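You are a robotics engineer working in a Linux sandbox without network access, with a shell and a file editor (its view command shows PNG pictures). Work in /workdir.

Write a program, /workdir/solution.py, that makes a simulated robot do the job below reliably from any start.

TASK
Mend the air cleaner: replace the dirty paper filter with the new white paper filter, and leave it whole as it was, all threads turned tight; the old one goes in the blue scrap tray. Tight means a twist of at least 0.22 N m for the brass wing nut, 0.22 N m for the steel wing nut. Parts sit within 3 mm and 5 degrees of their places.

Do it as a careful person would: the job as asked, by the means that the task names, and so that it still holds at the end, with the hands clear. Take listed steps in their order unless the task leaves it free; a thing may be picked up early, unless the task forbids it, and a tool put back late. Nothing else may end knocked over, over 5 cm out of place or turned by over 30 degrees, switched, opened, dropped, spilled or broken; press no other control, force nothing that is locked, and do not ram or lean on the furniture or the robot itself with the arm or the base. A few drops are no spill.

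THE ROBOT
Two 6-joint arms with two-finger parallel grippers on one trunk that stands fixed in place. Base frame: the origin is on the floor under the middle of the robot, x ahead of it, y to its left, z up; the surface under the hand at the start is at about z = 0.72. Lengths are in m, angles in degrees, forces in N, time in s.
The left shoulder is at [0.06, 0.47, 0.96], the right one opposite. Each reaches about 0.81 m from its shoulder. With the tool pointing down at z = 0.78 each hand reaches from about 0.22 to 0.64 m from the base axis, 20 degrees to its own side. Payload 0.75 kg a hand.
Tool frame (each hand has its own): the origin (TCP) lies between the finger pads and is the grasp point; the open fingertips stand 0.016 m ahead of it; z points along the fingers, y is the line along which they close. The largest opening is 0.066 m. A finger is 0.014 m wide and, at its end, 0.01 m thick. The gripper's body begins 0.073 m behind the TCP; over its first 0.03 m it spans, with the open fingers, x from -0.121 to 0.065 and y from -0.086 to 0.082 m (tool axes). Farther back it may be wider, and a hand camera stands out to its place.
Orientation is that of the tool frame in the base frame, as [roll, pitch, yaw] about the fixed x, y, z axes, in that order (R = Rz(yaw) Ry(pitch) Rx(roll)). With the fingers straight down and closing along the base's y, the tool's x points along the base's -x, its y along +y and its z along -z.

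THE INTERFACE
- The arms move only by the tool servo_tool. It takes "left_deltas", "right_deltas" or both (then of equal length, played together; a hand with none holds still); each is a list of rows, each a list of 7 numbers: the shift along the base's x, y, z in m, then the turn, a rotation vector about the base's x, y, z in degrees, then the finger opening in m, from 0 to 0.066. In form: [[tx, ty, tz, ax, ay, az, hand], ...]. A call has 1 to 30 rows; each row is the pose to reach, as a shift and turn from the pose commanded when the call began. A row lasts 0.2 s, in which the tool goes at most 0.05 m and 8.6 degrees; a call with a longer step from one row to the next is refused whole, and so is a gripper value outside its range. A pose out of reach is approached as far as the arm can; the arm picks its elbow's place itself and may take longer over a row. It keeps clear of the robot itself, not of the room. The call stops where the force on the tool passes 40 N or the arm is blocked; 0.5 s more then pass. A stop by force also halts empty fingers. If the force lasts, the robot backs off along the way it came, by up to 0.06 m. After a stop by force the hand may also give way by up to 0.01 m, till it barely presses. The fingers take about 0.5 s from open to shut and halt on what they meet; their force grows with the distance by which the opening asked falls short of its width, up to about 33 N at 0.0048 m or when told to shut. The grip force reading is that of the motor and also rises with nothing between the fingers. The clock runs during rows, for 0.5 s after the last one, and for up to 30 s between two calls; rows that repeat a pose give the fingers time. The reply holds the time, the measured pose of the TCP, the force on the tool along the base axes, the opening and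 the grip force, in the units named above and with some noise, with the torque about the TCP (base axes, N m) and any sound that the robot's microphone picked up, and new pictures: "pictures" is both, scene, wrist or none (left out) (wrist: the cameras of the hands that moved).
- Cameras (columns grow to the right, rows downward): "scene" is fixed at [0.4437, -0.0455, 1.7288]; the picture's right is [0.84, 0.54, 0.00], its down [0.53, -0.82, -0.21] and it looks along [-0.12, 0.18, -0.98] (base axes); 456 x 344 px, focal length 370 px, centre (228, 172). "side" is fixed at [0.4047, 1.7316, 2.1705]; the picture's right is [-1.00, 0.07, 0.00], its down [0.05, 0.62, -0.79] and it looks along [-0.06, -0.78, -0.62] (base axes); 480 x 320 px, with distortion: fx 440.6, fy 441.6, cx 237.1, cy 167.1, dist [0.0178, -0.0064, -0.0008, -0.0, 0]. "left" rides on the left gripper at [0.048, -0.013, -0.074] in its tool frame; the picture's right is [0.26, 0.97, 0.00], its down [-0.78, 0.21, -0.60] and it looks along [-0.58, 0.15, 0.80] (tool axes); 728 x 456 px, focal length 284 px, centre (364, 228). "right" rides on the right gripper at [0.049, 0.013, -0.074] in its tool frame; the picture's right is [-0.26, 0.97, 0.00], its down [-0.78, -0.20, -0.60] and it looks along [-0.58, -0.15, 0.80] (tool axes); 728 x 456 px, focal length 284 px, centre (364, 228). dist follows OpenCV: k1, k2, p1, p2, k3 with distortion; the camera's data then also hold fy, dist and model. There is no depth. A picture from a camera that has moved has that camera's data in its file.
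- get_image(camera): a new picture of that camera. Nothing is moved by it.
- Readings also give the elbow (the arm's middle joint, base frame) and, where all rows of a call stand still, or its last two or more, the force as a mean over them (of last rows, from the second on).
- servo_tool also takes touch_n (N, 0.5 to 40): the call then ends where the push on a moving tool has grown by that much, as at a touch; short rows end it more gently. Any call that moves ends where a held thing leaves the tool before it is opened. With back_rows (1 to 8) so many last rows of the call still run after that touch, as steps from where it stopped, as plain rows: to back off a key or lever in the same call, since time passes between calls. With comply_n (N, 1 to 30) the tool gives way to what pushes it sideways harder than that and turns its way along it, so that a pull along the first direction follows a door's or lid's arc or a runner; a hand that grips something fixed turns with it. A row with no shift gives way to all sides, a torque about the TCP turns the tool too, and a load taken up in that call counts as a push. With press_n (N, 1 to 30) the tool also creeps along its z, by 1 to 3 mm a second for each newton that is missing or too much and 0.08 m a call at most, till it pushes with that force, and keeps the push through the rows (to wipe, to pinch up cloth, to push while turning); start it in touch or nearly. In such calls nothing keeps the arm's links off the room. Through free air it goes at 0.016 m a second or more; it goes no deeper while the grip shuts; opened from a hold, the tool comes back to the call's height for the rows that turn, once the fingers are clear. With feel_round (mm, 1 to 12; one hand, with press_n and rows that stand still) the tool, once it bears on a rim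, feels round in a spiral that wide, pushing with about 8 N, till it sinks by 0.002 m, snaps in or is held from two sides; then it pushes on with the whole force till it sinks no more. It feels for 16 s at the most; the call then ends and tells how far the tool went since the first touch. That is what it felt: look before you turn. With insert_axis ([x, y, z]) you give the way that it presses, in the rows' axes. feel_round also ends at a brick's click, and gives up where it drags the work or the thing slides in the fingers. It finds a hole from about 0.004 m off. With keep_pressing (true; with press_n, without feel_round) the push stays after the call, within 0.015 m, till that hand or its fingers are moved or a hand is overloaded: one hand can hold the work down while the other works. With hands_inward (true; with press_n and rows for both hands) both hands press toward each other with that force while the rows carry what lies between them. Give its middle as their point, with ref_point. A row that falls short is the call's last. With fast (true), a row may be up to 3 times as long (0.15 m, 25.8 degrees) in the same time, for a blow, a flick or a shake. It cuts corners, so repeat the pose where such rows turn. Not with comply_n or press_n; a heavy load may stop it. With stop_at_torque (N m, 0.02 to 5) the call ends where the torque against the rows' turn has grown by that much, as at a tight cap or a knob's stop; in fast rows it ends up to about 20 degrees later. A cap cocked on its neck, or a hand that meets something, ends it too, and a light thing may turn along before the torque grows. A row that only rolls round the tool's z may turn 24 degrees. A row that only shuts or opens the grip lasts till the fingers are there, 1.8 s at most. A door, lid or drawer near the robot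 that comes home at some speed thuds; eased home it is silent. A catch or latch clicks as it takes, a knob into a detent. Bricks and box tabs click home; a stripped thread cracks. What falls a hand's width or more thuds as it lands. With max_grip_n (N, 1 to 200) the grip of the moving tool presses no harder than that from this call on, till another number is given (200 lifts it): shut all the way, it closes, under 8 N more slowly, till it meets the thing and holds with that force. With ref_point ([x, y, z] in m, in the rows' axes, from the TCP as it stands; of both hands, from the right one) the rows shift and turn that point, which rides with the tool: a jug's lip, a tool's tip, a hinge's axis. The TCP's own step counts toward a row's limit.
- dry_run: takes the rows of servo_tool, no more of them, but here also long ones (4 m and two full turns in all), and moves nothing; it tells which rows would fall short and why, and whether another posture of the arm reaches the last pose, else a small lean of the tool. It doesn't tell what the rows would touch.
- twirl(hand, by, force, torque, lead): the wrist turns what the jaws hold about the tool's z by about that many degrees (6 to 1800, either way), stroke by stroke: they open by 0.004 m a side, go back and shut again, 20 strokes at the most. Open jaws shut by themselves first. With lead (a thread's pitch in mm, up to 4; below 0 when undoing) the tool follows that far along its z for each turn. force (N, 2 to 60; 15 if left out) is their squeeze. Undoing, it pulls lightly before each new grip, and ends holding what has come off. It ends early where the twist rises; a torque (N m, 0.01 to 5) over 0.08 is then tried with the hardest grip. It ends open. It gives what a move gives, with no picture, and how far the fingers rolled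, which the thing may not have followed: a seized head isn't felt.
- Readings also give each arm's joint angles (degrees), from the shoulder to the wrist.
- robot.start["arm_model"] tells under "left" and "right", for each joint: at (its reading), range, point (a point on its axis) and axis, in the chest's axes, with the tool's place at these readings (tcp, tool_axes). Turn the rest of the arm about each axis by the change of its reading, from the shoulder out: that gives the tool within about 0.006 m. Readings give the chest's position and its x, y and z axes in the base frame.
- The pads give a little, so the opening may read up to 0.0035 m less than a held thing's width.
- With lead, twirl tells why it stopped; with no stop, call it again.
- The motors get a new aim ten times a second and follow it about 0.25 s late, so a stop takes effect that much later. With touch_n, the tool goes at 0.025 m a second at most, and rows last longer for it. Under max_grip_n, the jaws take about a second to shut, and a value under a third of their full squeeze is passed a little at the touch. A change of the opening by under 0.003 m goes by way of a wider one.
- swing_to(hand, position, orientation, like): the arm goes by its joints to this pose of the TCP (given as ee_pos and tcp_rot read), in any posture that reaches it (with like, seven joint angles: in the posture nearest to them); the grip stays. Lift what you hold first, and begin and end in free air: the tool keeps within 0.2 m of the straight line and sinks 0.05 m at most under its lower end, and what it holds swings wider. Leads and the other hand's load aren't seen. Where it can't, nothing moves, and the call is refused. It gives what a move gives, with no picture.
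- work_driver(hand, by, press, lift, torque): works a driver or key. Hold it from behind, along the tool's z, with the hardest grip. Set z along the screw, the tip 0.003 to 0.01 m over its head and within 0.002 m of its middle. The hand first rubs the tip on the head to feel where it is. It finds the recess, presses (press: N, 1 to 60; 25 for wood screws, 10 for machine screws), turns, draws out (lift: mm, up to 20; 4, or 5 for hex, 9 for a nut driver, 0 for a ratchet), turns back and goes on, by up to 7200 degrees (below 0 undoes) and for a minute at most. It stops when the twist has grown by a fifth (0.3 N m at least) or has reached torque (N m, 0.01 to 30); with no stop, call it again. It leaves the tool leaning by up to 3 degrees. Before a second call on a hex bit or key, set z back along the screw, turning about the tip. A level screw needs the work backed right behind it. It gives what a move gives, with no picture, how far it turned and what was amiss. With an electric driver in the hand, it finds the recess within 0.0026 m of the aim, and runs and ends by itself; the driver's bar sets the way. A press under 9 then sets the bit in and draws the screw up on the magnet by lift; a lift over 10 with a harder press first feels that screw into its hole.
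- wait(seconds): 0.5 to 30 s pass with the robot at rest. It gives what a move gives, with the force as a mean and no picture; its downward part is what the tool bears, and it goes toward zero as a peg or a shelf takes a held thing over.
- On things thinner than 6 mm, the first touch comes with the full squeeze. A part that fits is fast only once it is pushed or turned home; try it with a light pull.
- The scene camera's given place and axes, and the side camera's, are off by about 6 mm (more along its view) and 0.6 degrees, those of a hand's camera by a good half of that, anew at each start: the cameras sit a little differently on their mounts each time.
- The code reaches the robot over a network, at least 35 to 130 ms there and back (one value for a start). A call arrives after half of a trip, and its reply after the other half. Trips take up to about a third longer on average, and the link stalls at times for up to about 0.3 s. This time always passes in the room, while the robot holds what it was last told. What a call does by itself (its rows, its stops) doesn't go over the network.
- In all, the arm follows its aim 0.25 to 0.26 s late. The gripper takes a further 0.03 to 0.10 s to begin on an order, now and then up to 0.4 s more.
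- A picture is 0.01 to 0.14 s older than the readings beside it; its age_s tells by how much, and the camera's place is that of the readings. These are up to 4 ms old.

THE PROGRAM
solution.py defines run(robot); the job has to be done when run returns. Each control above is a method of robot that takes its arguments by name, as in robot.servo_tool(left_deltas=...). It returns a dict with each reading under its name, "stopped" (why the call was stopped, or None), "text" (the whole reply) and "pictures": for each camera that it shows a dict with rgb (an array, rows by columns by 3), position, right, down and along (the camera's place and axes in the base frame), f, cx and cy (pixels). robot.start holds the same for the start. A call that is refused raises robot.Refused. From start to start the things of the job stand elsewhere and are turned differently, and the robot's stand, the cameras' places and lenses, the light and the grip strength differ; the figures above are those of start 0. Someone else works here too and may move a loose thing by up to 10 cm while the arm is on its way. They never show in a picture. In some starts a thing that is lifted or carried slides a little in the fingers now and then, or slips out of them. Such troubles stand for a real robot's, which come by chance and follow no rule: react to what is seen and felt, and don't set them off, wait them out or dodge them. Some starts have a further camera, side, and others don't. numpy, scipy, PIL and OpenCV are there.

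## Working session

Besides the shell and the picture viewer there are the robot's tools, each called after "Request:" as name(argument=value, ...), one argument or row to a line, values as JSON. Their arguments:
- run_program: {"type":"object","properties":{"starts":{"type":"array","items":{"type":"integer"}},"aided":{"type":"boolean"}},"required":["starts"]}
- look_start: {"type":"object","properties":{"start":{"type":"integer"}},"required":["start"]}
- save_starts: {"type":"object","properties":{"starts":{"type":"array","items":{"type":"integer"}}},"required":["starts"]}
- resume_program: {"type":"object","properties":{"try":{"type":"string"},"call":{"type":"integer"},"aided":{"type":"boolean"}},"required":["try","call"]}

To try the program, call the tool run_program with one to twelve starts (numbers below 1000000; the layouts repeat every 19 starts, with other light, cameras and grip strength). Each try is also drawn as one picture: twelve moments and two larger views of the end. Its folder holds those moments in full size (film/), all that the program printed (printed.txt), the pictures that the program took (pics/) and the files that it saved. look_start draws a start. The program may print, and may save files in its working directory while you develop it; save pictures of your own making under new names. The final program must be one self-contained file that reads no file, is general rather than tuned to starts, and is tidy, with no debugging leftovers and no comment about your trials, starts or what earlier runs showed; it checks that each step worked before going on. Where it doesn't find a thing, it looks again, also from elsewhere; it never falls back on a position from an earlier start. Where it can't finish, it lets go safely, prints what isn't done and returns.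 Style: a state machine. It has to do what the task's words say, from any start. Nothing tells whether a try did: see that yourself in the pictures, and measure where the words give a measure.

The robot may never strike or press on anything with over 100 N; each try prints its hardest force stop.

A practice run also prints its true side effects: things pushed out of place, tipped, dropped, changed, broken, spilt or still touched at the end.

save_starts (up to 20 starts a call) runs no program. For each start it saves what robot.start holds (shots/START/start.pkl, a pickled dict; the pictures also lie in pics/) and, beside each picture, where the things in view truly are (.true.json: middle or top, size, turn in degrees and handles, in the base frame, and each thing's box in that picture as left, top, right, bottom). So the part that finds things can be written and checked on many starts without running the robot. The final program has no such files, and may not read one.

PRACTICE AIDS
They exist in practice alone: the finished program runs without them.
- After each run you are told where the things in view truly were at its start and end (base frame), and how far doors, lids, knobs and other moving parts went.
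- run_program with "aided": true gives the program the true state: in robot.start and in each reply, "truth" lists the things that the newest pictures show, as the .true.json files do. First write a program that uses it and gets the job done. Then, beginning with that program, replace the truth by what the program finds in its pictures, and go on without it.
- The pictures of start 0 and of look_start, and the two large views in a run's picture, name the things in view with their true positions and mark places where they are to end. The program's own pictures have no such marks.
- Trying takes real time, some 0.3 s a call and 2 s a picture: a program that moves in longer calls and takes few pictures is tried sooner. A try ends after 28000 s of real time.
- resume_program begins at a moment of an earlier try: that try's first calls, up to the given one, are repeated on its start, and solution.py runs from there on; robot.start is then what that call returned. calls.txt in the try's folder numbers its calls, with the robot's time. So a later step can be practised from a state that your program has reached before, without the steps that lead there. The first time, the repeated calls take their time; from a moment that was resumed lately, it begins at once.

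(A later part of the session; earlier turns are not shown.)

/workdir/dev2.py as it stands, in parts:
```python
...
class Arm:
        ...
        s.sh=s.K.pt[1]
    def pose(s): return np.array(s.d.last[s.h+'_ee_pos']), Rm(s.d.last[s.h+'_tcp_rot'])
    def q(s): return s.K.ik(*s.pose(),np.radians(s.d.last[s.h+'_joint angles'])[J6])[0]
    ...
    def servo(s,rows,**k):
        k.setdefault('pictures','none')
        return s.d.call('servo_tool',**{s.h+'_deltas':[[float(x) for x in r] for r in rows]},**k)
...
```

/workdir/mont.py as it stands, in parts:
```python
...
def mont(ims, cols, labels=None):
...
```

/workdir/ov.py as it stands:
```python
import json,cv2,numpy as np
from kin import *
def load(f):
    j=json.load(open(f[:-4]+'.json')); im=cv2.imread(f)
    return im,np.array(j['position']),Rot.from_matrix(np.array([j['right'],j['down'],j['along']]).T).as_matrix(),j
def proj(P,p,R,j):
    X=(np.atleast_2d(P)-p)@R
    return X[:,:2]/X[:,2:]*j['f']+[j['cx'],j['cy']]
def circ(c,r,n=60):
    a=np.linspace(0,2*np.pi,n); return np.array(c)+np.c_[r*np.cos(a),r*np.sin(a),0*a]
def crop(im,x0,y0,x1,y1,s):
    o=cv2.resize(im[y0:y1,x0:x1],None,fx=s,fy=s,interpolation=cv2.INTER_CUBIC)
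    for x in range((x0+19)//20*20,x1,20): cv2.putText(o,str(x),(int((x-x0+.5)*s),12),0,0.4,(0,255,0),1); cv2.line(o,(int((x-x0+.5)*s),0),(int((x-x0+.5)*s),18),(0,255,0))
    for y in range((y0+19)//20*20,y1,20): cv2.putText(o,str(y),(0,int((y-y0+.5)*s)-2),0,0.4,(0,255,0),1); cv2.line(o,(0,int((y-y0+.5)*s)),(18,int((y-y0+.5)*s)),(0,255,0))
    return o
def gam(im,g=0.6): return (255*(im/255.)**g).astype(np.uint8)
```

View /workdir/tmp/a.png

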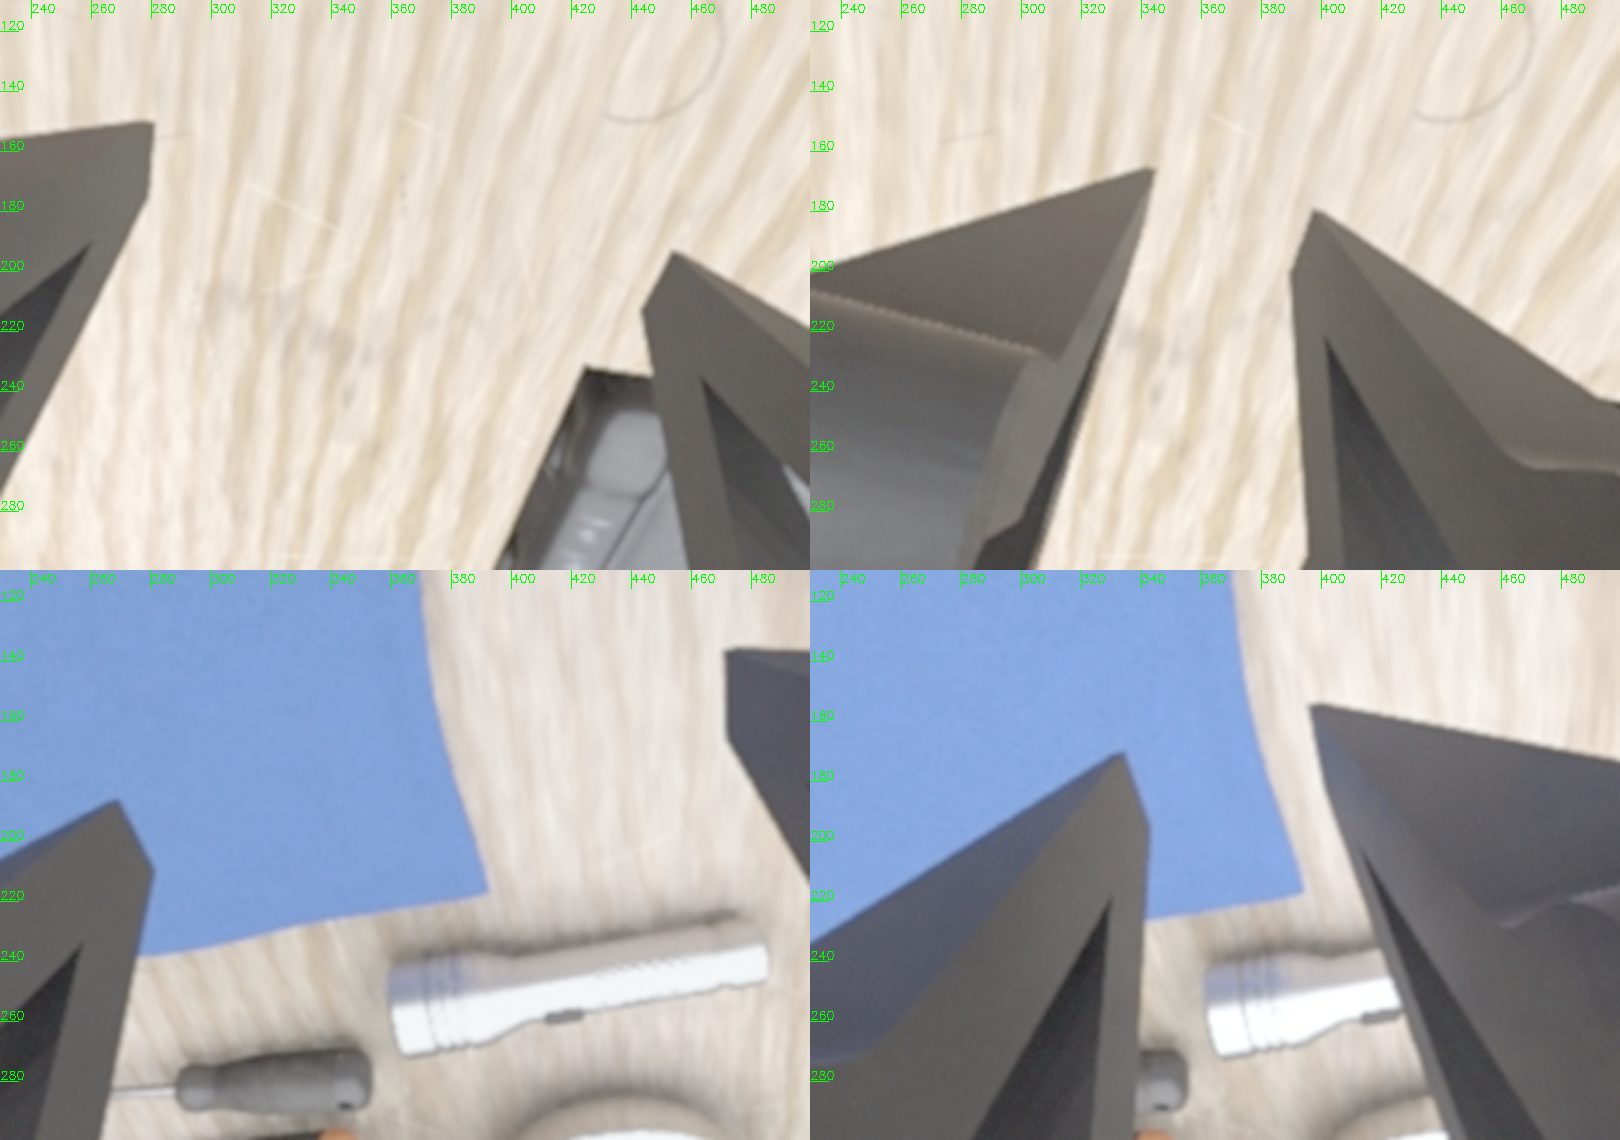

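```bash
cd /workdir; mkdir -p src; cat > src/a_base.py <<'EOF'
import cv2
import numpy as np
from scipy.spatial.transform import Rotation

UP = np.array([0.0, 0.0, 1.0])


# ---------------------------------------------------------------- geometry

def turn(vector):
    """Rotation matrix of a rotation vector in radians."""
    return cv2.Rodrigues(np.asarray(vector, float))[0]


def turn_vector(matrix):
    return Rotation.from_matrix(matrix).as_rotvec()


def about_z(degrees):
    return turn(UP * np.radians(degrees))


def unit(v):
    return v / np.maximum(np.linalg.norm(v, axis=-1, keepdims=True), 1e-12)


def wrap(angle, period=360.0):
    return (angle + period / 2) % period - period / 2


def bearing(v):
    return float(np.degrees(np.arctan2(v[1], v[0])))


def angle_between(a, b):
    return float(np.degrees(np.arccos(np.clip(unit(a) @ unit(b), -1, 1))))


def tilt_onto(a, b):
    """The smallest rotation that takes direction a to direction b."""
    return turn(unit(np.cross(a, b)) * np.radians(angle_between(a, b)))


class Pose:
    def __init__(self, pos=(0, 0, 0), rot=None):
        self.pos = np.array(pos, float)
        self.rot = np.eye(3) if rot is None else np.array(rot, float)

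    def __matmul__(self, other):
        return Pose(self.at(other.pos), self.rot @ other.rot)

    def at(self, points):
        return np.asarray(points, float) @ self.rot.T + self.pos

    def inverse(self):
        return Pose(-self.pos @ self.rot, self.rot.T)

    def shifted(self, step):
        return Pose(self.pos + step, self.rot)

    def turned(self, rot, pivot):
        return Pose(pivot + rot @ (self.pos - pivot), rot @ self.rot)

    @property
    def axis(self):
        return self.rot[:, 2]

    @property
    def yaw(self):
        return bearing(self.rot[:, 0])
EOF
cat > src/b_view.py <<'EOF'


# ---------------------------------------------------------------- pictures

class View:
    """A picture with its camera's pose. `blind` marks pixels covered by the robot's own fingers."""

    def __init__(self, picture):
        self.rgb = np.ascontiguousarray(picture["rgb"][:, :, :3]).astype(np.uint8)
        axes = np.array([picture["right"], picture["down"], picture["along"]], float).T
        self.camera = Pose(picture["position"], Rotation.from_matrix(axes).as_matrix())
        self.focal = np.array([picture["f"], picture.get("fy", picture["f"])], float)
        self.centre = np.array([picture["cx"], picture["cy"]], float) - 0.5
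        self.soft = cv2.GaussianBlur(self.rgb.astype(np.float32), (0, 0), 0.7)
        self.blind = np.zeros(self.rgb.shape[:2], np.uint8)
        self._slopes = {}

    def project(self, points):
        local = (points - self.camera.pos) @ self.camera.rot
        return local[..., :2] / np.maximum(local[..., 2:], 1e-3) * self.focal + self.centre

    def on_level(self, pixel, z):
        """Where the ray through a pixel meets the level plane at height z."""
        ray = self.camera.rot @ np.append((np.asarray(pixel) - self.centre) / self.focal, 1.0)
        return self.camera.pos + ray * (z - self.camera.pos[2]) / ray[2]

    def clear(self, pixels, margin=3):
        rows, cols = self.blind.shape
        x, y = np.round(pixels[..., 0]).astype(int), np.round(pixels[..., 1]).astype(int)
        inside = (x >= margin) & (x < cols - margin) & (y >= margin) & (y < rows - margin)
        return inside & (self.blind[np.clip(y, 0, rows - 1), np.clip(x, 0, cols - 1)] == 0)

    def sample(self, pixels, image=None):
        """Values at a two-dimensional array of pixels."""
        return cv2.remap(self.soft if image is None else image, pixels.astype(np.float32), None,
                         cv2.INTER_LINEAR, borderMode=cv2.BORDER_REPLICATE)

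    def edge_field(self, blur):
        """Edge directions as doubled-angle vectors, of length near 1 at any clear edge."""
        if blur not in self._slopes:
            tone = cv2.GaussianBlur(np.log(self.soft + 30), (0, 0), 0.6)
            gx, gy = (cv2.Sobel(tone, cv2.CV_32F, *d, scale=1 / 8) for d in ((1, 0), (0, 1)))
            field = np.dstack([(gx * gx - gy * gy).mean(2), 2 * (gx * gy).mean(2)])
            size = np.linalg.norm(field, axis=2, keepdims=True)
            field = field / (size + 0.06 ** 2) * (self.blind == 0)[:, :, None]
            self._slopes[blur] = cv2.GaussianBlur(field.astype(np.float32), (0, 0), blur)
        return self._slopes[blur]


class Outline:
    """Sample points on a thing's edges, in its own frame, with their directions and part names."""

    def __init__(self, eye):
        self.eye = eye
        self.points, self.along, self.parts = np.zeros((0, 3)), np.zeros((0, 3)), np.zeros(0, object)
        self.shown = np.zeros(0, bool)

    def add(self, part, points, along, shown=True):
        self.points = np.vstack([self.points, points])
        self.along = np.vstack([self.along, unit(np.broadcast_to(along, points.shape))])
        self.parts = np.append(self.parts, [part] * len(points))
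        self.shown = np.append(self.shown, np.broadcast_to(shown, len(points)))

    def line(self, part, a, b, count, shown=True):
        a, b = np.asarray(a, float), np.asarray(b, float)
        self.add(part, a + (b - a) * ((np.arange(count) + 0.5) / count)[:, None], b - a, shown)

    def ring(self, part, radius, z, count, half=0):
        """A level circle; half=1 keeps the half toward the eye, half=-1 the other."""
        a = np.arange(count) * 2 * np.pi / count
        out = np.column_stack([np.cos(a), np.sin(a), 0 * a])
        self.add(part, out * radius + UP * z, np.cross(UP, out), half * (out @ self.eye - radius) >= 0)

    def flanks(self, part, radius, low, high, count):
        """The two straight sides of an upright cylinder as the eye sees them."""
        distance = np.hypot(*self.eye[:2])
        spread = np.arccos(min(1.0, radius / max(distance, 1e-6)))
        for a in np.arctan2(self.eye[1], self.eye[0]) + np.array([-spread, spread]):
            foot = radius * np.array([np.cos(a), np.sin(a), 0])
            self.line(part, foot + UP * low, foot + UP * high, count, distance > radius * 1.1)

    def hide_behind(self, radius, low, high, pose=None):
        """Drops the points that an upright cylinder (in the given pose) hides."""
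        back = Pose() if pose is None else pose.inverse()
        points, eye = back.at(self.points), back.at(self.eye)
        ray = eye - points
        rise = np.where(np.abs(ray[:, 2]) < 1e-9, 1e-9, ray[:, 2])
        ends = np.sort(np.clip((np.array([[low + 3e-4], [high - 3e-4]]) - points[:, 2]) / rise, 0, 1), axis=0)
        nearest = -(points[:, :2] * ray[:, :2]).sum(1) / np.maximum((ray[:, :2] ** 2).sum(1), 1e-12)
        t = np.clip(nearest, ends[0], ends[1])
        gap = np.linalg.norm(points[:, :2] + t[:, None] * ray[:, :2], axis=1)
        slack = np.where(t * np.linalg.norm(ray, axis=1) > 0.008, 0.0012, -0.0003)
        self.shown &= ~((ends[1] > ends[0]) & (gap < radius + slack))


def trace(view, shape, pose, parts=None):
    """A shape's visible edge points in the base frame, their directions, and their part names."""
    outline = shape(pose.inverse().at(view.camera.pos))
    keep = outline.shown if parts is None else outline.shown & np.isin(outline.parts, parts)
    return pose.at(outline.points[keep]), outline.along[keep] @ pose.rot.T, outline.parts[keep]


def picture_normals(view, points, along):
    pixels = view.project(points)
    tangent = unit(view.project(points + along * 1e-4) - pixels)
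    return pixels, tangent[..., ::-1] * [1, -1]


def nearest_edges(view, pixels, normals, reach):
    """For each pixel, the distance along its normal to the best edge, and that edge's clearness."""
    t = np.arange(-reach - 1, reach + 1.01, 0.5)
    line = pixels[:, None] + t[None, :, None] * normals[:, None]
    side = (normals[:, ::-1] * [1, -1])[:, None]
    profile = sum(view.sample(line + side * s) for s in (-1.2, 0, 1.2)) / 3
    slope = np.linalg.norm(profile[:, 2:] - profile[:, :-2], axis=2)
    before, here, after = slope[:, :-2], slope[:, 1:-1], slope[:, 2:]
    strength = here / (profile[:, 2:-2].mean(2) + 30)
    score = ((here >= before) & (here > after) & view.clear(line[:, 2:-2], 1)) * strength / (strength + 0.1)
    k = np.argmax(score * np.exp(-0.5 * (t[2:-2] / (0.8 * reach)) ** 2), axis=1)
    pick = np.arange(len(k)), k
    bend = np.minimum(before[pick] - 2 * here[pick] + after[pick], -1e-6)
    offset = t[2:-2][k] + 0.5 * np.clip(0.5 * (before[pick] - after[pick]) / bend, -1, 1)
    return offset, np.clip(score[pick] * 3 - 0.25, 0, 1)


def fit(view, shape, pose, pivot, shift_sd, turn_sd, reaches=(5, 3, 2, 2), parts=None, prior=None):
    """Moves a shape onto the picture's edges. The spreads (m, degrees; one value or one for each of
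    the shape's own axes) say how far it may stray from the prior pose. Returns the pose and, for each
    part, the share of its points that lie on an edge."""
    prior = prior or pose
    spread = np.r_[np.broadcast_to(shift_sd, 3), np.radians(np.broadcast_to(turn_sd, 3))] + 1e-7
    support = {}
    for reach in reaches:
        points, along, names = trace(view, shape, pose, parts)
        pixels, normals = picture_normals(view, points, along)
        seen = view.clear(pixels)
        if seen.sum() < 6:
            return pose, {}
        points, pixels, normals, names = points[seen], pixels[seen], normals[seen], names[seen]
        offset, clearness = nearest_edges(view, pixels, normals, reach)
        arm = points - pose.at(pivot)
        motions = list(prior.rot.T) + [np.cross(axis, arm) for axis in prior.rot.T]
        slopes = np.column_stack([((view.project(points + m * 1e-5) - pixels) * normals).sum(1) * 1e5
                                  for m in motions])
        strayed = np.r_[(pose.at(pivot) - prior.at(pivot)) @ prior.rot,
                        turn_vector(pose.rot @ prior.rot.T) @ prior.rot]
        step = np.zeros(6)
        for width in np.geomspace(reach, max(0.6, reach / 4), 5):
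            weight = clearness / (1 + ((offset - slopes @ step) / width) ** 2) ** 2
            step = np.linalg.solve((slopes.T * weight) @ slopes + np.diag(spread ** -2.0),
                                   (slopes.T * weight) @ offset - strayed / spread ** 2)
        pose = pose.turned(turn(prior.rot @ step[3:]), pose.at(pivot)).shifted(prior.rot @ step[:3])
        good = (np.abs(offset - slopes @ step) < 1.0) & (clearness > 0.2)
        support = {name: float(good[names == name].mean()) for name in set(names)}
        support["all"] = float(good.mean())
    return pose, support


def agreement(view, points, along, blur):
    """How well sets of edge points (sets, points, 3) lie along the picture's edges, one score a set."""
    pixels, normals = picture_normals(view, points, along)
    doubled = np.stack([normals[..., 0] ** 2 - normals[..., 1] ** 2, 2 * normals[..., 0] * normals[..., 1]], -1)
    field = np.concatenate([view.sample(pixels[i:i + 20000], view.edge_field(blur))
                            for i in range(0, len(pixels), 20000)])
    return ((field * doubled).sum(-1) * view.clear(pixels, 0)).mean(1)


def grid(*axes):
    return np.stack(np.meshgrid(*axes, indexing="ij"), -1).reshape(-1, len(axes))


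def span(half, step):
    count = int(np.ceil(half / step))
    return np.arange(-count, count + 1) * step


def best_shifts(view, shape, pose, shifts, parts=None, blur=1.5):
    """The shape at each of the shifts, best first, with its score."""
    points, along, _ = trace(view, shape, pose, parts)
    if len(points) == 0:
        return shifts, np.zeros(len(shifts))
    scores = agreement(view, points[None] + shifts[:, None], along[None], blur)
    order = np.argsort(-scores)
    return shifts[order], scores[order]


def sight_shifts(view, point, across, depth, depth_step=0.004):
    """A grid of shifts across and along the line of sight to a point, about two pixels apart."""
    sight = point - view.camera.pos
    step = 2.0 * np.linalg.norm(sight) / view.focal[0]
    axes = tilt_onto(view.camera.axis, sight) @ view.camera.rot
    return grid(span(across, step), span(across, step), span(depth, depth_step)) @ axes.T


def best_turn(view, shape, pose, pivot, degrees, parts, blur=1.5):
    """The pose, turned about the pivot by up to so many degrees, in which the parts fit best."""
    points, along, _ = trace(view, shape, pose, parts)
    if len(points) == 0:
        return pose
    centre = pose.at(pivot)
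    vectors = np.radians(grid(span(degrees, 0.7), span(degrees, 0.7), span(degrees, 1.5))) @ pose.rot.T
    turns = Rotation.from_rotvec(vectors).as_matrix().transpose(0, 2, 1)
    scores = agreement(view, (points - centre) @ turns + centre, along @ turns, blur)
    return pose.turned(turns[np.argmax(scores)].T, centre)
EOF
cat > vdev.py <<'EOF'
import json,glob,pickle,re,os
from mont import *
from ov import gam
exec(open('/workdir/src/a_base.py').read()); exec(open('/workdir/src/b_view.py').read())
np.set_printoptions(precision=4,suppress=True,linewidth=170)
def loadpic(f):
    j=json.load(open(f[:-4]+'.json')); j['rgb']=cv2.imread(f)[:,:,::-1].copy(); return j
def startof(run): return int(re.search(r'start(\d+)',run).group(1))
def nominal_mount(h):
    Ms=[]
    for i in range(19):
        s=pickle.load(open(f'/workdir/shots/{i}/start.pkl','rb'))
        T=Pose(s[h+'_ee_pos'],Rotation.from_euler('xyz',s[h+'_tcp_rot'],degrees=True).as_matrix())
        Ms.append(T.inverse()@View(s['pictures'][h]).camera)
    return Pose(np.mean([m.pos for m in Ms],0),Rotation.from_matrix([m.rot for m in Ms]).mean().as_matrix()),Ms
def draw(view,items,box=None,sc=2,g=0.7):
    im=gam(view.rgb[:,:,::-1],g).copy()
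    im[view.blind>0]=(im[view.blind>0]*0.75+np.array([50,0,0])).astype(np.uint8)
    x0,y0,x1,y1=box or (0,0,im.shape[1],im.shape[0])
    im=cv2.resize(im[y0:y1,x0:x1],None,fx=sc,fy=sc,interpolation=cv2.INTER_CUBIC)
    for (shape,pose),col in zip(items,[(0,0,255),(0,255,0),(255,0,255),(255,255,0)]*3):
        P,_,_=trace(view,shape,pose)
        for u in view.project(P):
            if np.abs(u).max()<5000: cv2.circle(im,(int((u[0]-x0+.5)*sc*16-8),int((u[1]-y0+.5)*sc*16-8)),16,col,-1,cv2.LINE_AA,4)
    return im
def bundle(obs,shapef,g0,names,pivot,sd_t,sd_r,rounds=(3,2,2),gsd=0.01):
    """obs: list of dict(view,pose,prior,key,args). Poses with the same key are shared."""
    from scipy.optimize import least_squares
    from scipy.sparse import lil_matrix
    g=dict(g0)
    for reach in rounds:
        C=[]
        for o in obs:
            v=o['view']; eye=o['pose'].inverse().at(v.camera.pos); ol=shapef(g,*o['args'])(eye)
            px,nr=picture_normals(v,o['pose'].at(ol.points),ol.along@o['pose'].rot.T)
            k=np.where(ol.shown&v.clear(px))[0]
            off,cl=nearest_edges(v,px[k],nr[k],reach)
            C.append((k,px[k]+off[:,None]*nr[k],nr[k],np.sqrt(cl),eye,ol.parts[k]))
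        keys=sorted(set(o['key'] for o in obs)); ng=len(names)
        def unpack(x):
            gg=dict(g); 
            for i,n in enumerate(names): gg[n]=g[n]+x[i]
            ps=[]
            for o in obs:
                d=x[ng+6*keys.index(o['key']):][:6]; P=o['pose']
                ps.append(P.turned(turn(d[3:]),P.at(pivot)).shifted(d[:3]))
            return gg,ps
        def res(x):
            gg,ps=unpack(x); r=[]
            for o,P,(k,t,nr,w,eye,_) in zip(obs,ps,C):
                ol=shapef(gg,*o['args'])(eye)
                r.append(((o['view'].project(P.at(ol.points[k]))-t)*nr).sum(1)*w)
                r.append(0.3*np.r_[(P.at(pivot)-o['prior'].at(pivot))/sd_t,np.degrees(turn_vector(P.rot@o['prior'].rot.T))/sd_r])
            return np.concatenate(r+[x[:ng]/gsd*0.1])
        n=sum(len(c[0])+6 for c in C)+ng; S=lil_matrix((n,ng+6*len(keys))); S[:,:ng]=1; a=0
        for o,c in zip(obs,C):
            b=ng+6*keys.index(o['key']); S[a:a+len(c[0])+6,b:b+6]=1; a+=len(c[0])+6
        from scipy.optimize._numdiff import approx_derivative,group_columns
        S=S.tocsr(); grp=group_columns(S)
        jac=lambda x:approx_derivative(res,x,abs_step=1e-6,method='2-point',sparsity=(S,grp)).toarray()
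        x=np.zeros(S.shape[1])
        for it in range(5):
            r=res(x); J=jac(x); w=1/(1+(r/(0.3*reach))**2)
            x-=np.linalg.solve((J.T*w)@J+1e-6*np.eye(len(x)),(J.T*w)@r)
        g,ps=unpack(x); r=res(x)
        for o,P in zip(obs,ps): o['pose']=P
        a=0; st={}
        for c in C:
            for p,e,w in zip(c[5],r[a:],c[3]): 
                if w>0.4: st.setdefault(p,[]).append(e/w)
            a+=len(c[0])+6
        print({n:round(g[n],5) for n in names}); print({p:(len(e),round(float(np.median(e)),2),round(float(np.median(np.abs(e))),2)) for p,e in st.items()})
    return g
EOF
cat > cal_f.py <<'EOF'
from vdev import *
MN={h:nominal_mount(h) for h in('left','right')}
for h in MN: print(h,MN[h][0].pos,np.degrees(turn_vector(MN[h][0].rot)),np.std([m.pos for m in MN[h][1]],0))
def fingers(g,w):
    def shape(eye):
        o=Outline(eye)
        for s in (-1,1):
            y=s*(w/2+g['y0'])
            A=np.array([g['a'],y,g['zt']]);B=np.array([-g['a'],y,g['zt']])
            o.line('tip',A+(B-A)*0.1,B+(A-B)*0.1,8)
            d=np.array([-g['k'],0,-1]); o.line('far',B+d*0.002,B+d*0.04,16)
            d=np.array([g['k2'],s*g['m'],-1]); A2=A+[0,s*g['t'],0]; o.line('outer',A2+d*0.002,A2+d*0.028,16)
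        return o
    return shape
g=dict(a=0.005,zt=0.016,y0=0.0,k=0.25,k2=0.25,m=0.5,t=0.001)
obs=[]
for run in sorted(glob.glob('runs/007*')):
    for h in('left','right'):
        fs=sorted(glob.glob(f'{run}/pics/*_{h}.png'))[-4:]
        for f,w in zip(fs[:3],(0.066,0.04,0.02)):
            v=View(loadpic(f)); v.camera=MN[h][0]
            obs.append(dict(view=v,pose=Pose(),prior=Pose(),key=run+h,args=(w,)))
for i in range(19):
    if i in(4,14,17,9): continue
    s=pickle.load(open(f'shots/{i}/start.pkl','rb'))
    for h in('left','right'):
        v=View(s['pictures'][h]); v.camera=MN[h][0]
        obs.append(dict(view=v,pose=Pose(),prior=Pose(),key=f'{i}{h}',args=(0.066,)))
if __name__=='__main__':
    cv2.imwrite('tmp/a.png',mont([draw(o['view'],[(fingers(g,*o['args']),o['pose'])],(150,100,580,400),1.3) for o in obs[:6]],3))
EOF
python3 cal_f.py
```

```text
left [ 0.0484 -0.0124 -0.0741] [-31.1557 -23.9633  72.4358] [0.0009 0.0007 0.0005]
right [ 0.0483  0.0127 -0.0729] [-25.6994 -33.3655 100.7721] [0.0005 0.0004 0.0005]
```

View /workdir/tmp/a.png

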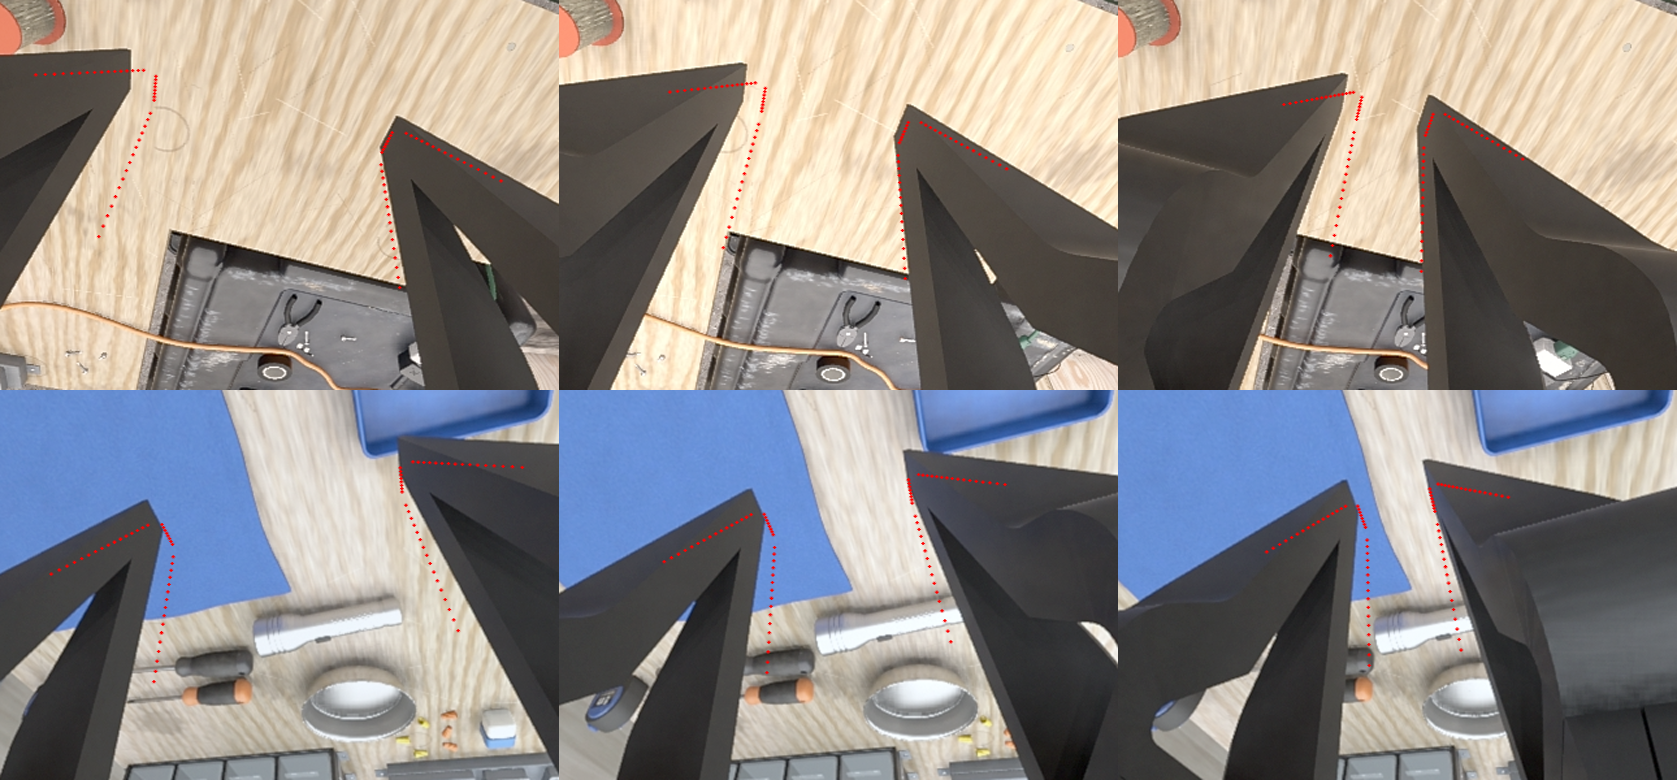

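```bash
cd /workdir; cat >> vdev.py <<'EOF'
_S={}
def start_dict(i):
    if i not in _S: _S[i]=pickle.load(open(f'/workdir/shots/{i}/start.pkl','rb'))
    return _S[i]
def tool_of(s,h): return Pose(s[h+'_ee_pos'],Rotation.from_euler('xyz',s[h+'_tcp_rot'],degrees=True).as_matrix())
def mount_of(s,h): return tool_of(s,h).inverse()@View(s['pictures'][h]).camera
EOF
python3 - <<'EOF'
s=open('/workdir/cal_f.py').read()
s=s.replace("v=View(loadpic(f)); v.camera=MN[h][0]","v=View(loadpic(f)); v.camera=mount_of(start_dict(startof(run)),h)")
s=s.replace("v=View(s['pictures'][h]); v.camera=MN[h][0]","v=View(s['pictures'][h]); v.camera=mount_of(s,h)")
s=s.replace("MN={h:nominal_mount(h) for h in('left','right')}\n","").replace("for h in MN: print(h,MN[h][0].pos,np.degrees(turn_vector(MN[h][0].rot)),np.std([m.pos for m in MN[h][1]],0))\n","")
s=s.replace("g=dict(a=0.005,zt=0.016,y0=0.0,k=0.25,k2=0.25,m=0.5,t=0.001)","g=dict(a=0.006,zt=0.012,y0=0.0,k=0.3,k2=0.3,m=0.55,t=0.001)")
s=s[:s.index("if __name__")]+'''
def place(wide):
    for o in obs:
        sh=fingers(g,*o['args'])
        S,sc=best_shifts(o['view'],sh,Pose(),sight_shifts(o['view'],np.array([0,0,0.012]),0.008,0.012,0.002))
        o['pose']=Pose(S[0])
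    first={}
    for o in obs: o['pose']=first.setdefault(o['key'],o['pose'])
    print(np.mean([p.pos for p in first.values()],0),np.std([p.pos for p in first.values()],0))
for it in range(2):
    place(1)
    g=bundle(obs,fingers,g,list(g),np.array([0.048,0,-0.074]),0.003,0.35,rounds=(8,5,3,2) if it==0 else (3,2,2),gsd=0.1)
P={o['key']:o['pose'] for o in obs}
D=np.array([np.r_[p.at([0.048,0,-0.074])-[0.048,0,-0.074],np.degrees(turn_vector(p.rot))] for p in P.values()]); print(D.mean(0),D.std(0))
cv2.imwrite('tmp/a.png',mont([draw(o['view'],[(fingers(g,*o['args']),o['pose'])],(150,100,580,400),1.3) for o in obs[:6]],3))
'''
open('/workdir/cal_f.py','w').write(s)
EOF
time python3 cal_f.py
```

```text
[ 0.0028 -0.0001 -0.0044] [0.0036 0.0023 0.0051]
{'a': np.float64(0.007), 'zt': np.float64(0.01002), 'y0': np.float64(0.00063), 'k': np.float64(0.19286), 'k2': np.float64(0.19068), 'm': np.float64(0.43115), 't': np.float64(0.00842)}
{'tip': (481, 0.54, 3.7), 'far': (1720, -0.26, 4.42), 'outer': (1693, 0.04, 2.87)}
{'a': np.float64(0.00712), 'zt': np.float64(0.01176), 'y0': np.float64(0.00097), 'k': np.float64(0.18226), 'k2': np.float64(0.20302), 'm': np.float64(0.43813), 't': np.float64(0.00504)}
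{'tip': (447, -0.05, 1.31), 'far': (1705, 0.0, 1.0), 'outer': (1708, 0.04, 0.66)}
{'a': np.float64(0.00727), 'zt': np.float64(0.01219), 'y0': np.float64(0.00114), 'k': np.float64(0.17243), 'k2': np.float64(0.20819), 'm': np.float64(0.41874), 't': np.float64(0.00449)}
{'tip': (380, -0.02, 0.57), 'far': (1654, -0.03, 0.72), 'outer': (1710, -0.01, 0.52)}
{'a': np.float64(0.00735), 'zt': np.float64(0.0126), 'y0': np.float64(0.00129), 'k': np.float64(0.16692), 'k2': np.float64(0.21028), 'm': np.float64(0.41077), 't': np.float64(0.00416)}
{'tip': (328, -0.03, 0.36), 'far': (1575, -0.07, 0.55), 'outer': (1688, -0.04, 0.47)}
[ 0.0013 -0.0003 -0.0035] [0.0035 0.0025 0.0032]
{'a': np.float64(0.00757), 'zt': np.float64(0.01093), 'y0': np.float64(0.00172), 'k': np.float64(0.16266), 'k2': np.float64(0.21833), 'm': np.float64(0.38243), 't': np.float64(0.00341)}
{'far': (1684, 0.02, 1.64), 'outer': (1724, -0.57, 1.71), 'tip': (198, 0.45, 2.12)}
{'a': np.float64(0.00766), 'zt': np.float64(0.01122), 'y0': np.float64(0.00184), 'k': np.float64(0.15785), 'k2': np.float64(0.22302), 'm': np.float64(0.36764), 't': np.float64(0.00332)}
{'far': (1678, -0.02, 0.39), 'outer': (1726, -0.08, 0.65), 'tip': (150, 0.12, 0.78)}
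{'a': np.float64(0.00769), 'zt': np.float64(0.01145), 'y0': np.float64(0.00192), 'k': np.float64(0.15727), 'k2': np.float64(0.22571), 'm': np.float64(0.35973), 't': np.float64(0.00324)}
{'far': (1680, -0.01, 0.24), 'outer': (1724, 0.0, 0.37), 'tip': (142, 0.04, 0.77)}
[ 0.     -0.0002  0.0003  0.0316  0.1136  0.0534] [0.0034 0.0032 0.0037 1.6996 0.3518 0.777 ]
real	1m5.429s
user	1m6.414s
sys	0m3.984s
```

View /workdir/tmp/a.png

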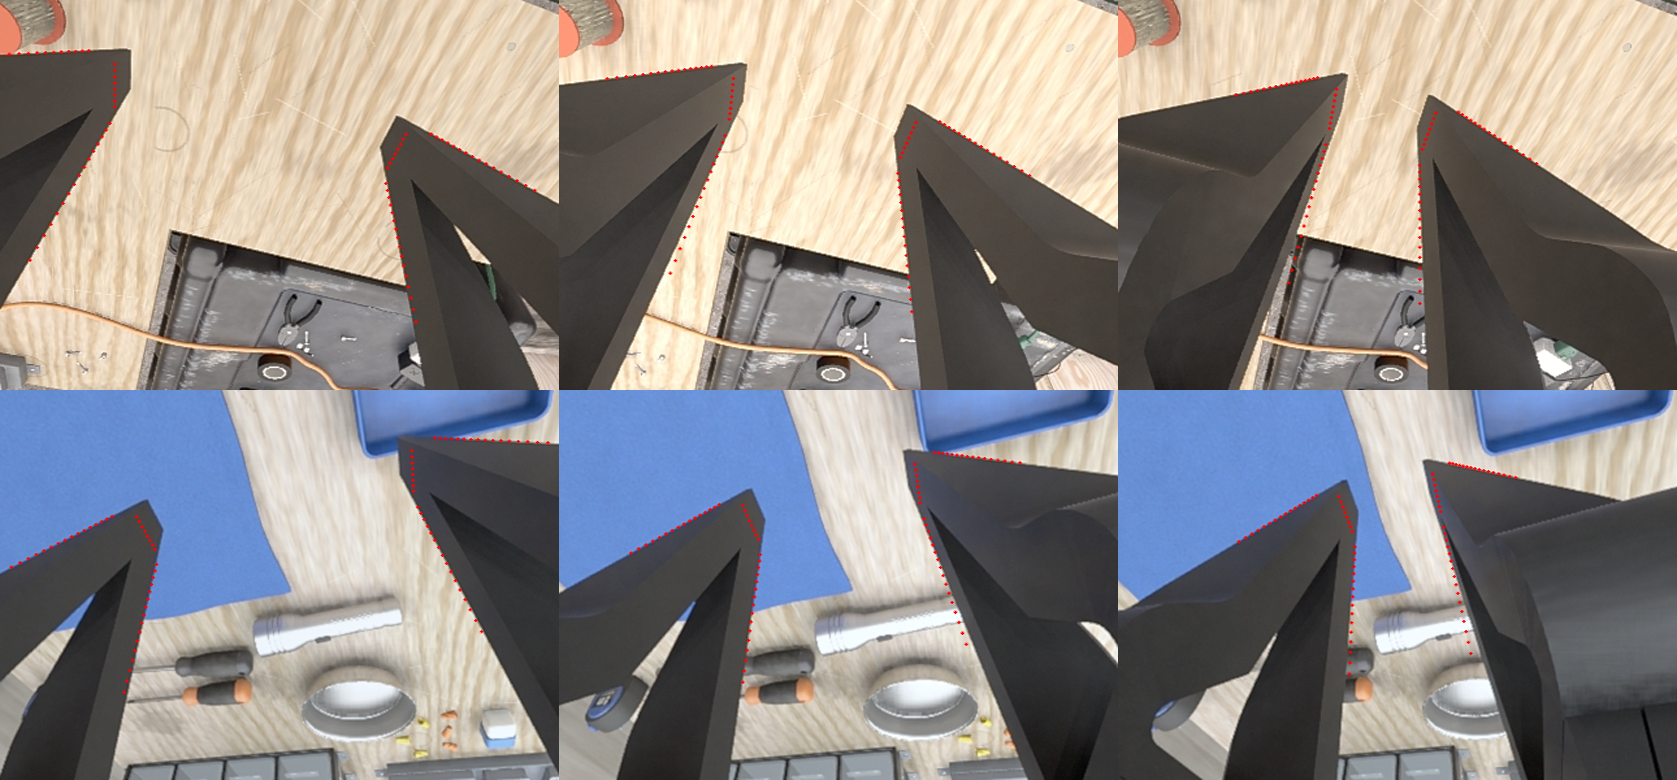

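```bash
cd /workdir; python3 - <<'EOF'
s=open('/workdir/cal_f.py').read()
s=s.replace("g=dict(a=0.006,zt=0.012,y0=0.0,k=0.3,k2=0.3,m=0.55,t=0.001)","g=dict(a=0.0055,zt=0.016,y0=0.0003,k=0.2,k2=0.2,m=0.45,t=0.0008)")
s=s[:s.index("def place")]+'''
def corners(v,w):
    gr=v.soft.max(2); out=[]
    for s in(-1,1):
        u=v.project(np.array([0.0055,s*w/2,0.016]))
        m=(gr<110).astype(np.uint8); m=cv2.morphologyEx(m,cv2.MORPH_OPEN,np.ones((2,2)))
        x0,y0=int(u[0]-28),int(u[1]-35); sub=m[y0:y0+70,x0:x0+56]
        n,lab=cv2.connectedComponents(sub)
        best=None
        for l in range(1,n):
            ys,xs=np.nonzero(lab==l)
            if len(ys)<150: continue
            k=np.argmax(-ys-0.45*s*xs); c=np.array([xs[k]+x0,ys[k]+y0])
            if best is None or len(ys)>best[0]: best=(len(ys),c)
        out.append(best[1] if best else u)
    return np.array(out,float)
from scipy.optimize import least_squares
first={}
for o in obs:
    if o['key'] not in first:
        v=o['view']; c=corners(v,0.066); A=np.array([[0.0055,-0.0333,0.016],[0.0055,0.0333,0.016]])
        r=least_squares(lambda x:(v.project(A+x)-c).ravel(),np.zeros(3),x_scale=1e-3)
        first[o['key']]=Pose(r.x) if np.abs(r.fun).max()<2.5 else None
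    o['pose']=first[o['key']]
obs=[o for o in obs if o['pose'] is not None]; print(len(obs))
g=bundle(obs,fingers,g,['k','k2','m'],np.array([0.048,0,-0.074]),0.003,0.1,rounds=(6,4),gsd=0.1)
g=bundle(obs,fingers,g,list(g),np.array([0.048,0,-0.074]),0.003,0.35,rounds=(4,3,2,2),gsd=0.1)
P={o['key']:(o['pose'],o['view'].camera) for o in obs}
D=np.array([np.r_[(p.at(c.pos)-c.pos)@c.rot,np.degrees(turn_vector(p.rot))@c.rot] for p,c in P.values()]); print(D.mean(0),D.std(0),np.abs(D).max(0))
cv2.imwrite('tmp/a.png',mont([draw(o['view'],[(fingers(g,*o['args']),o['pose'])],(150,100,580,400),1.3) for o in obs[:6]],3))
'''
open('/workdir/cal_f.py','w').write(s)
s=open('/workdir/vdev.py').read().replace("round(g[n],5)","round(float(g[n]),5)")
open('/workdir/vdev.py','w').write(s)
EOF
time python3 cal_f.py
```

```text
44
{'k': 0.14678, 'k2': 0.21075, 'm': 0.39043}
{'tip': (698, -0.08, 0.45), 'far': (1398, 0.06, 1.32), 'outer': (1393, -0.01, 0.42)}
{'k': 0.13742, 'k2': 0.21189, 'm': 0.39084}
{'tip': (702, -0.01, 0.28), 'far': (1394, -0.03, 0.61), 'outer': (1386, 0.05, 0.2)}
{'a': 0.00513, 'zt': 0.01859, 'y0': 0.00047, 'k': 0.15521, 'k2': 0.23004, 'm': 0.3541, 't': 0.00101}
{'tip': (701, -0.24, 1.68), 'far': (1391, 0.01, 0.4), 'outer': (1384, -1.42, 2.16)}
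{'a': 0.00511, 'zt': 0.01856, 'y0': 0.0005, 'k': 0.1562, 'k2': 0.22951, 'm': 0.35368, 't': 0.00104}
{'tip': (690, -0.02, 0.24), 'far': (1382, -0.0, 0.29), 'outer': (1373, 0.01, 0.13)}
{'a': 0.00509, 'zt': 0.01823, 'y0': 0.00044, 'k': 0.15635, 'k2': 0.22728, 'm': 0.35965, 't': 0.00119}
{'tip': (688, -0.01, 0.24), 'far': (1338, -0.02, 0.26), 'outer': (1365, 0.06, 0.35)}
{'a': 0.00506, 'zt': 0.01809, 'y0': 0.00039, 'k': 0.15678, 'k2': 0.22508, 'm': 0.36631, 't': 0.00129}
{'tip': (687, -0.01, 0.2), 'far': (1332, -0.02, 0.24), 'outer': (1368, 0.01, 0.17)}
[-0.     -0.0024  0.0013 -0.4315 -0.2061  0.0629] [0.0032 0.0049 0.0092 0.7332 2.0085 0.5013] [0.0069 0.0261 0.0413 3.7771 3.5366 1.1462]
real	0m23.917s
user	0m26.963s
sys	0m0.576s
```

View /workdir/tmp/a.png

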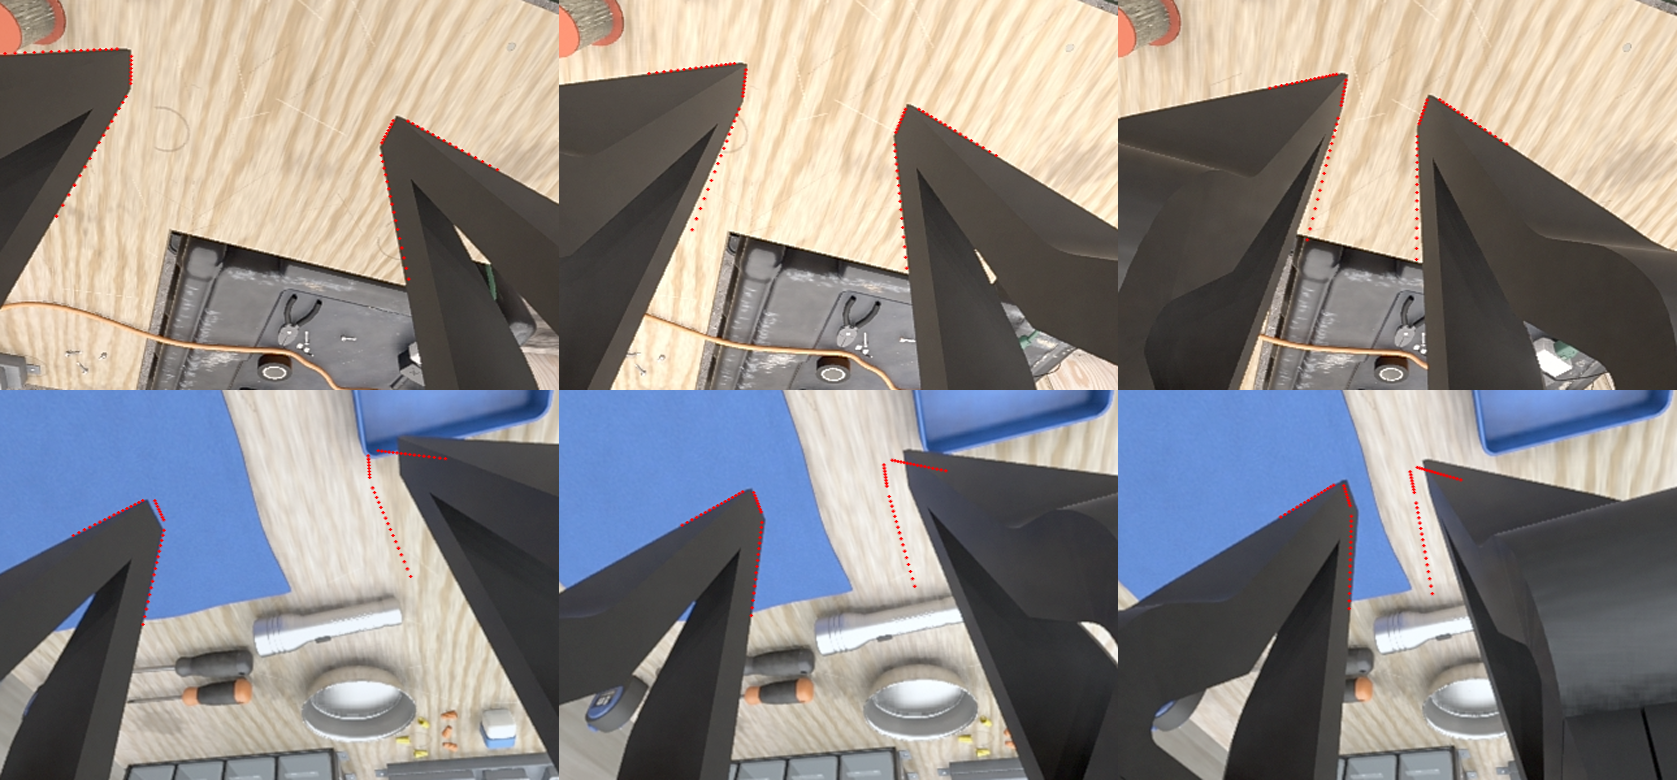

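```bash
cd /workdir; python3 - <<'EOF'
s=open('/workdir/cal_f.py').read()
s=s.replace("g=dict(a=0.0055,zt=0.016,y0=0.0003,k=0.2,k2=0.2,m=0.45,t=0.0008)","g=dict(a=0.0052,zt=0.017,y0=0.0003,k=0.2,k2=0.21,m=0.39,t=0.001,n=0.03)")
s=s.replace("d=np.array([-g['k'],0,-1])","d=np.array([-g['k'],s*g['n'],-1])")
s=s[:s.index("def corners")]+'''
def place():
    first={}
    for o in obs:
        if o['key'] not in first:
            sh=fingers(g,*o['args']); v=o['view']
            S,sc=best_shifts(v,sh,Pose(),sight_shifts(v,np.array([0,0,0.012]),0.010,0.015,0.0015),blur=1.0)
            P,sup=fit(v,sh,Pose(S[0]),v.camera.pos,0.005,0.35)
            first[o['key']]=P if min(sup.values())>0.45 else None
        o['pose']=first[o['key']]
    print(sum(p is not None for p in first.values()),len(first))
    return [o for o in obs if o['pose'] is not None]
for it in range(2):
    ob=place()
    g=bundle(ob,fingers,g,list(g),np.array([0.048,0,-0.074]),0.003,0.35,rounds=(5,3,2,2) if it==0 else (2,2),gsd=0.1)
P={o['key']:(o['pose'],o['view'].camera) for o in ob}
D=np.array([np.r_[(p.at(c.pos)-c.pos)@c.rot,np.degrees(turn_vector(p.rot))@c.rot] for p,c in P.values()]); print(D.mean(0),D.std(0),np.abs(D).max(0))
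for h in('left','right'): print(h,D[[k.endswith(h) for k in P]].mean(0))
cv2.imwrite('tmp/a.png',mont([draw(o['view'],[(fingers(g,*o['args']),o['pose'])],(150,100,580,400),1.3) for o in ob[:6]],3))
'''
open('/workdir/cal_f.py','w').write(s)
EOF
time python3 cal_f.py | tail -8
```

```text
38 38
{'a': 0.00487, 'zt': 0.01628, 'y0': -3e-05, 'k': 0.36145, 'k2': 0.20432, 'm': 0.42963, 't': 0.0021, 'n': 0.10002}
{'tip': (861, -0.0, 0.11), 'far': (1721, 0.0, 0.08), 'outer': (1724, -0.01, 0.11)}
{'a': 0.00488, 'zt': 0.01629, 'y0': -2e-05, 'k': 0.36098, 'k2': 0.20452, 'm': 0.4291, 't': 0.0021, 'n': 0.09989}
{'tip': (861, 0.0, 0.08), 'far': (1721, 0.0, 0.07), 'outer': (1724, 0.01, 0.07)}
[-0.0002 -0.0018 -0.001   0.0552  0.0201  0.0496] [0.0026 0.0019 0.0047 0.215  0.2158 0.2617] [0.0068 0.0053 0.0097 0.5168 0.4872 0.548 ]
left [ 0.0012 -0.0017 -0.0016  0.0859 -0.0383  0.1428]
right [-0.0016 -0.0019 -0.0004  0.0245  0.0784 -0.0437]
real	1m13.601s
user	1m12.465s
sys	0m5.971s
```

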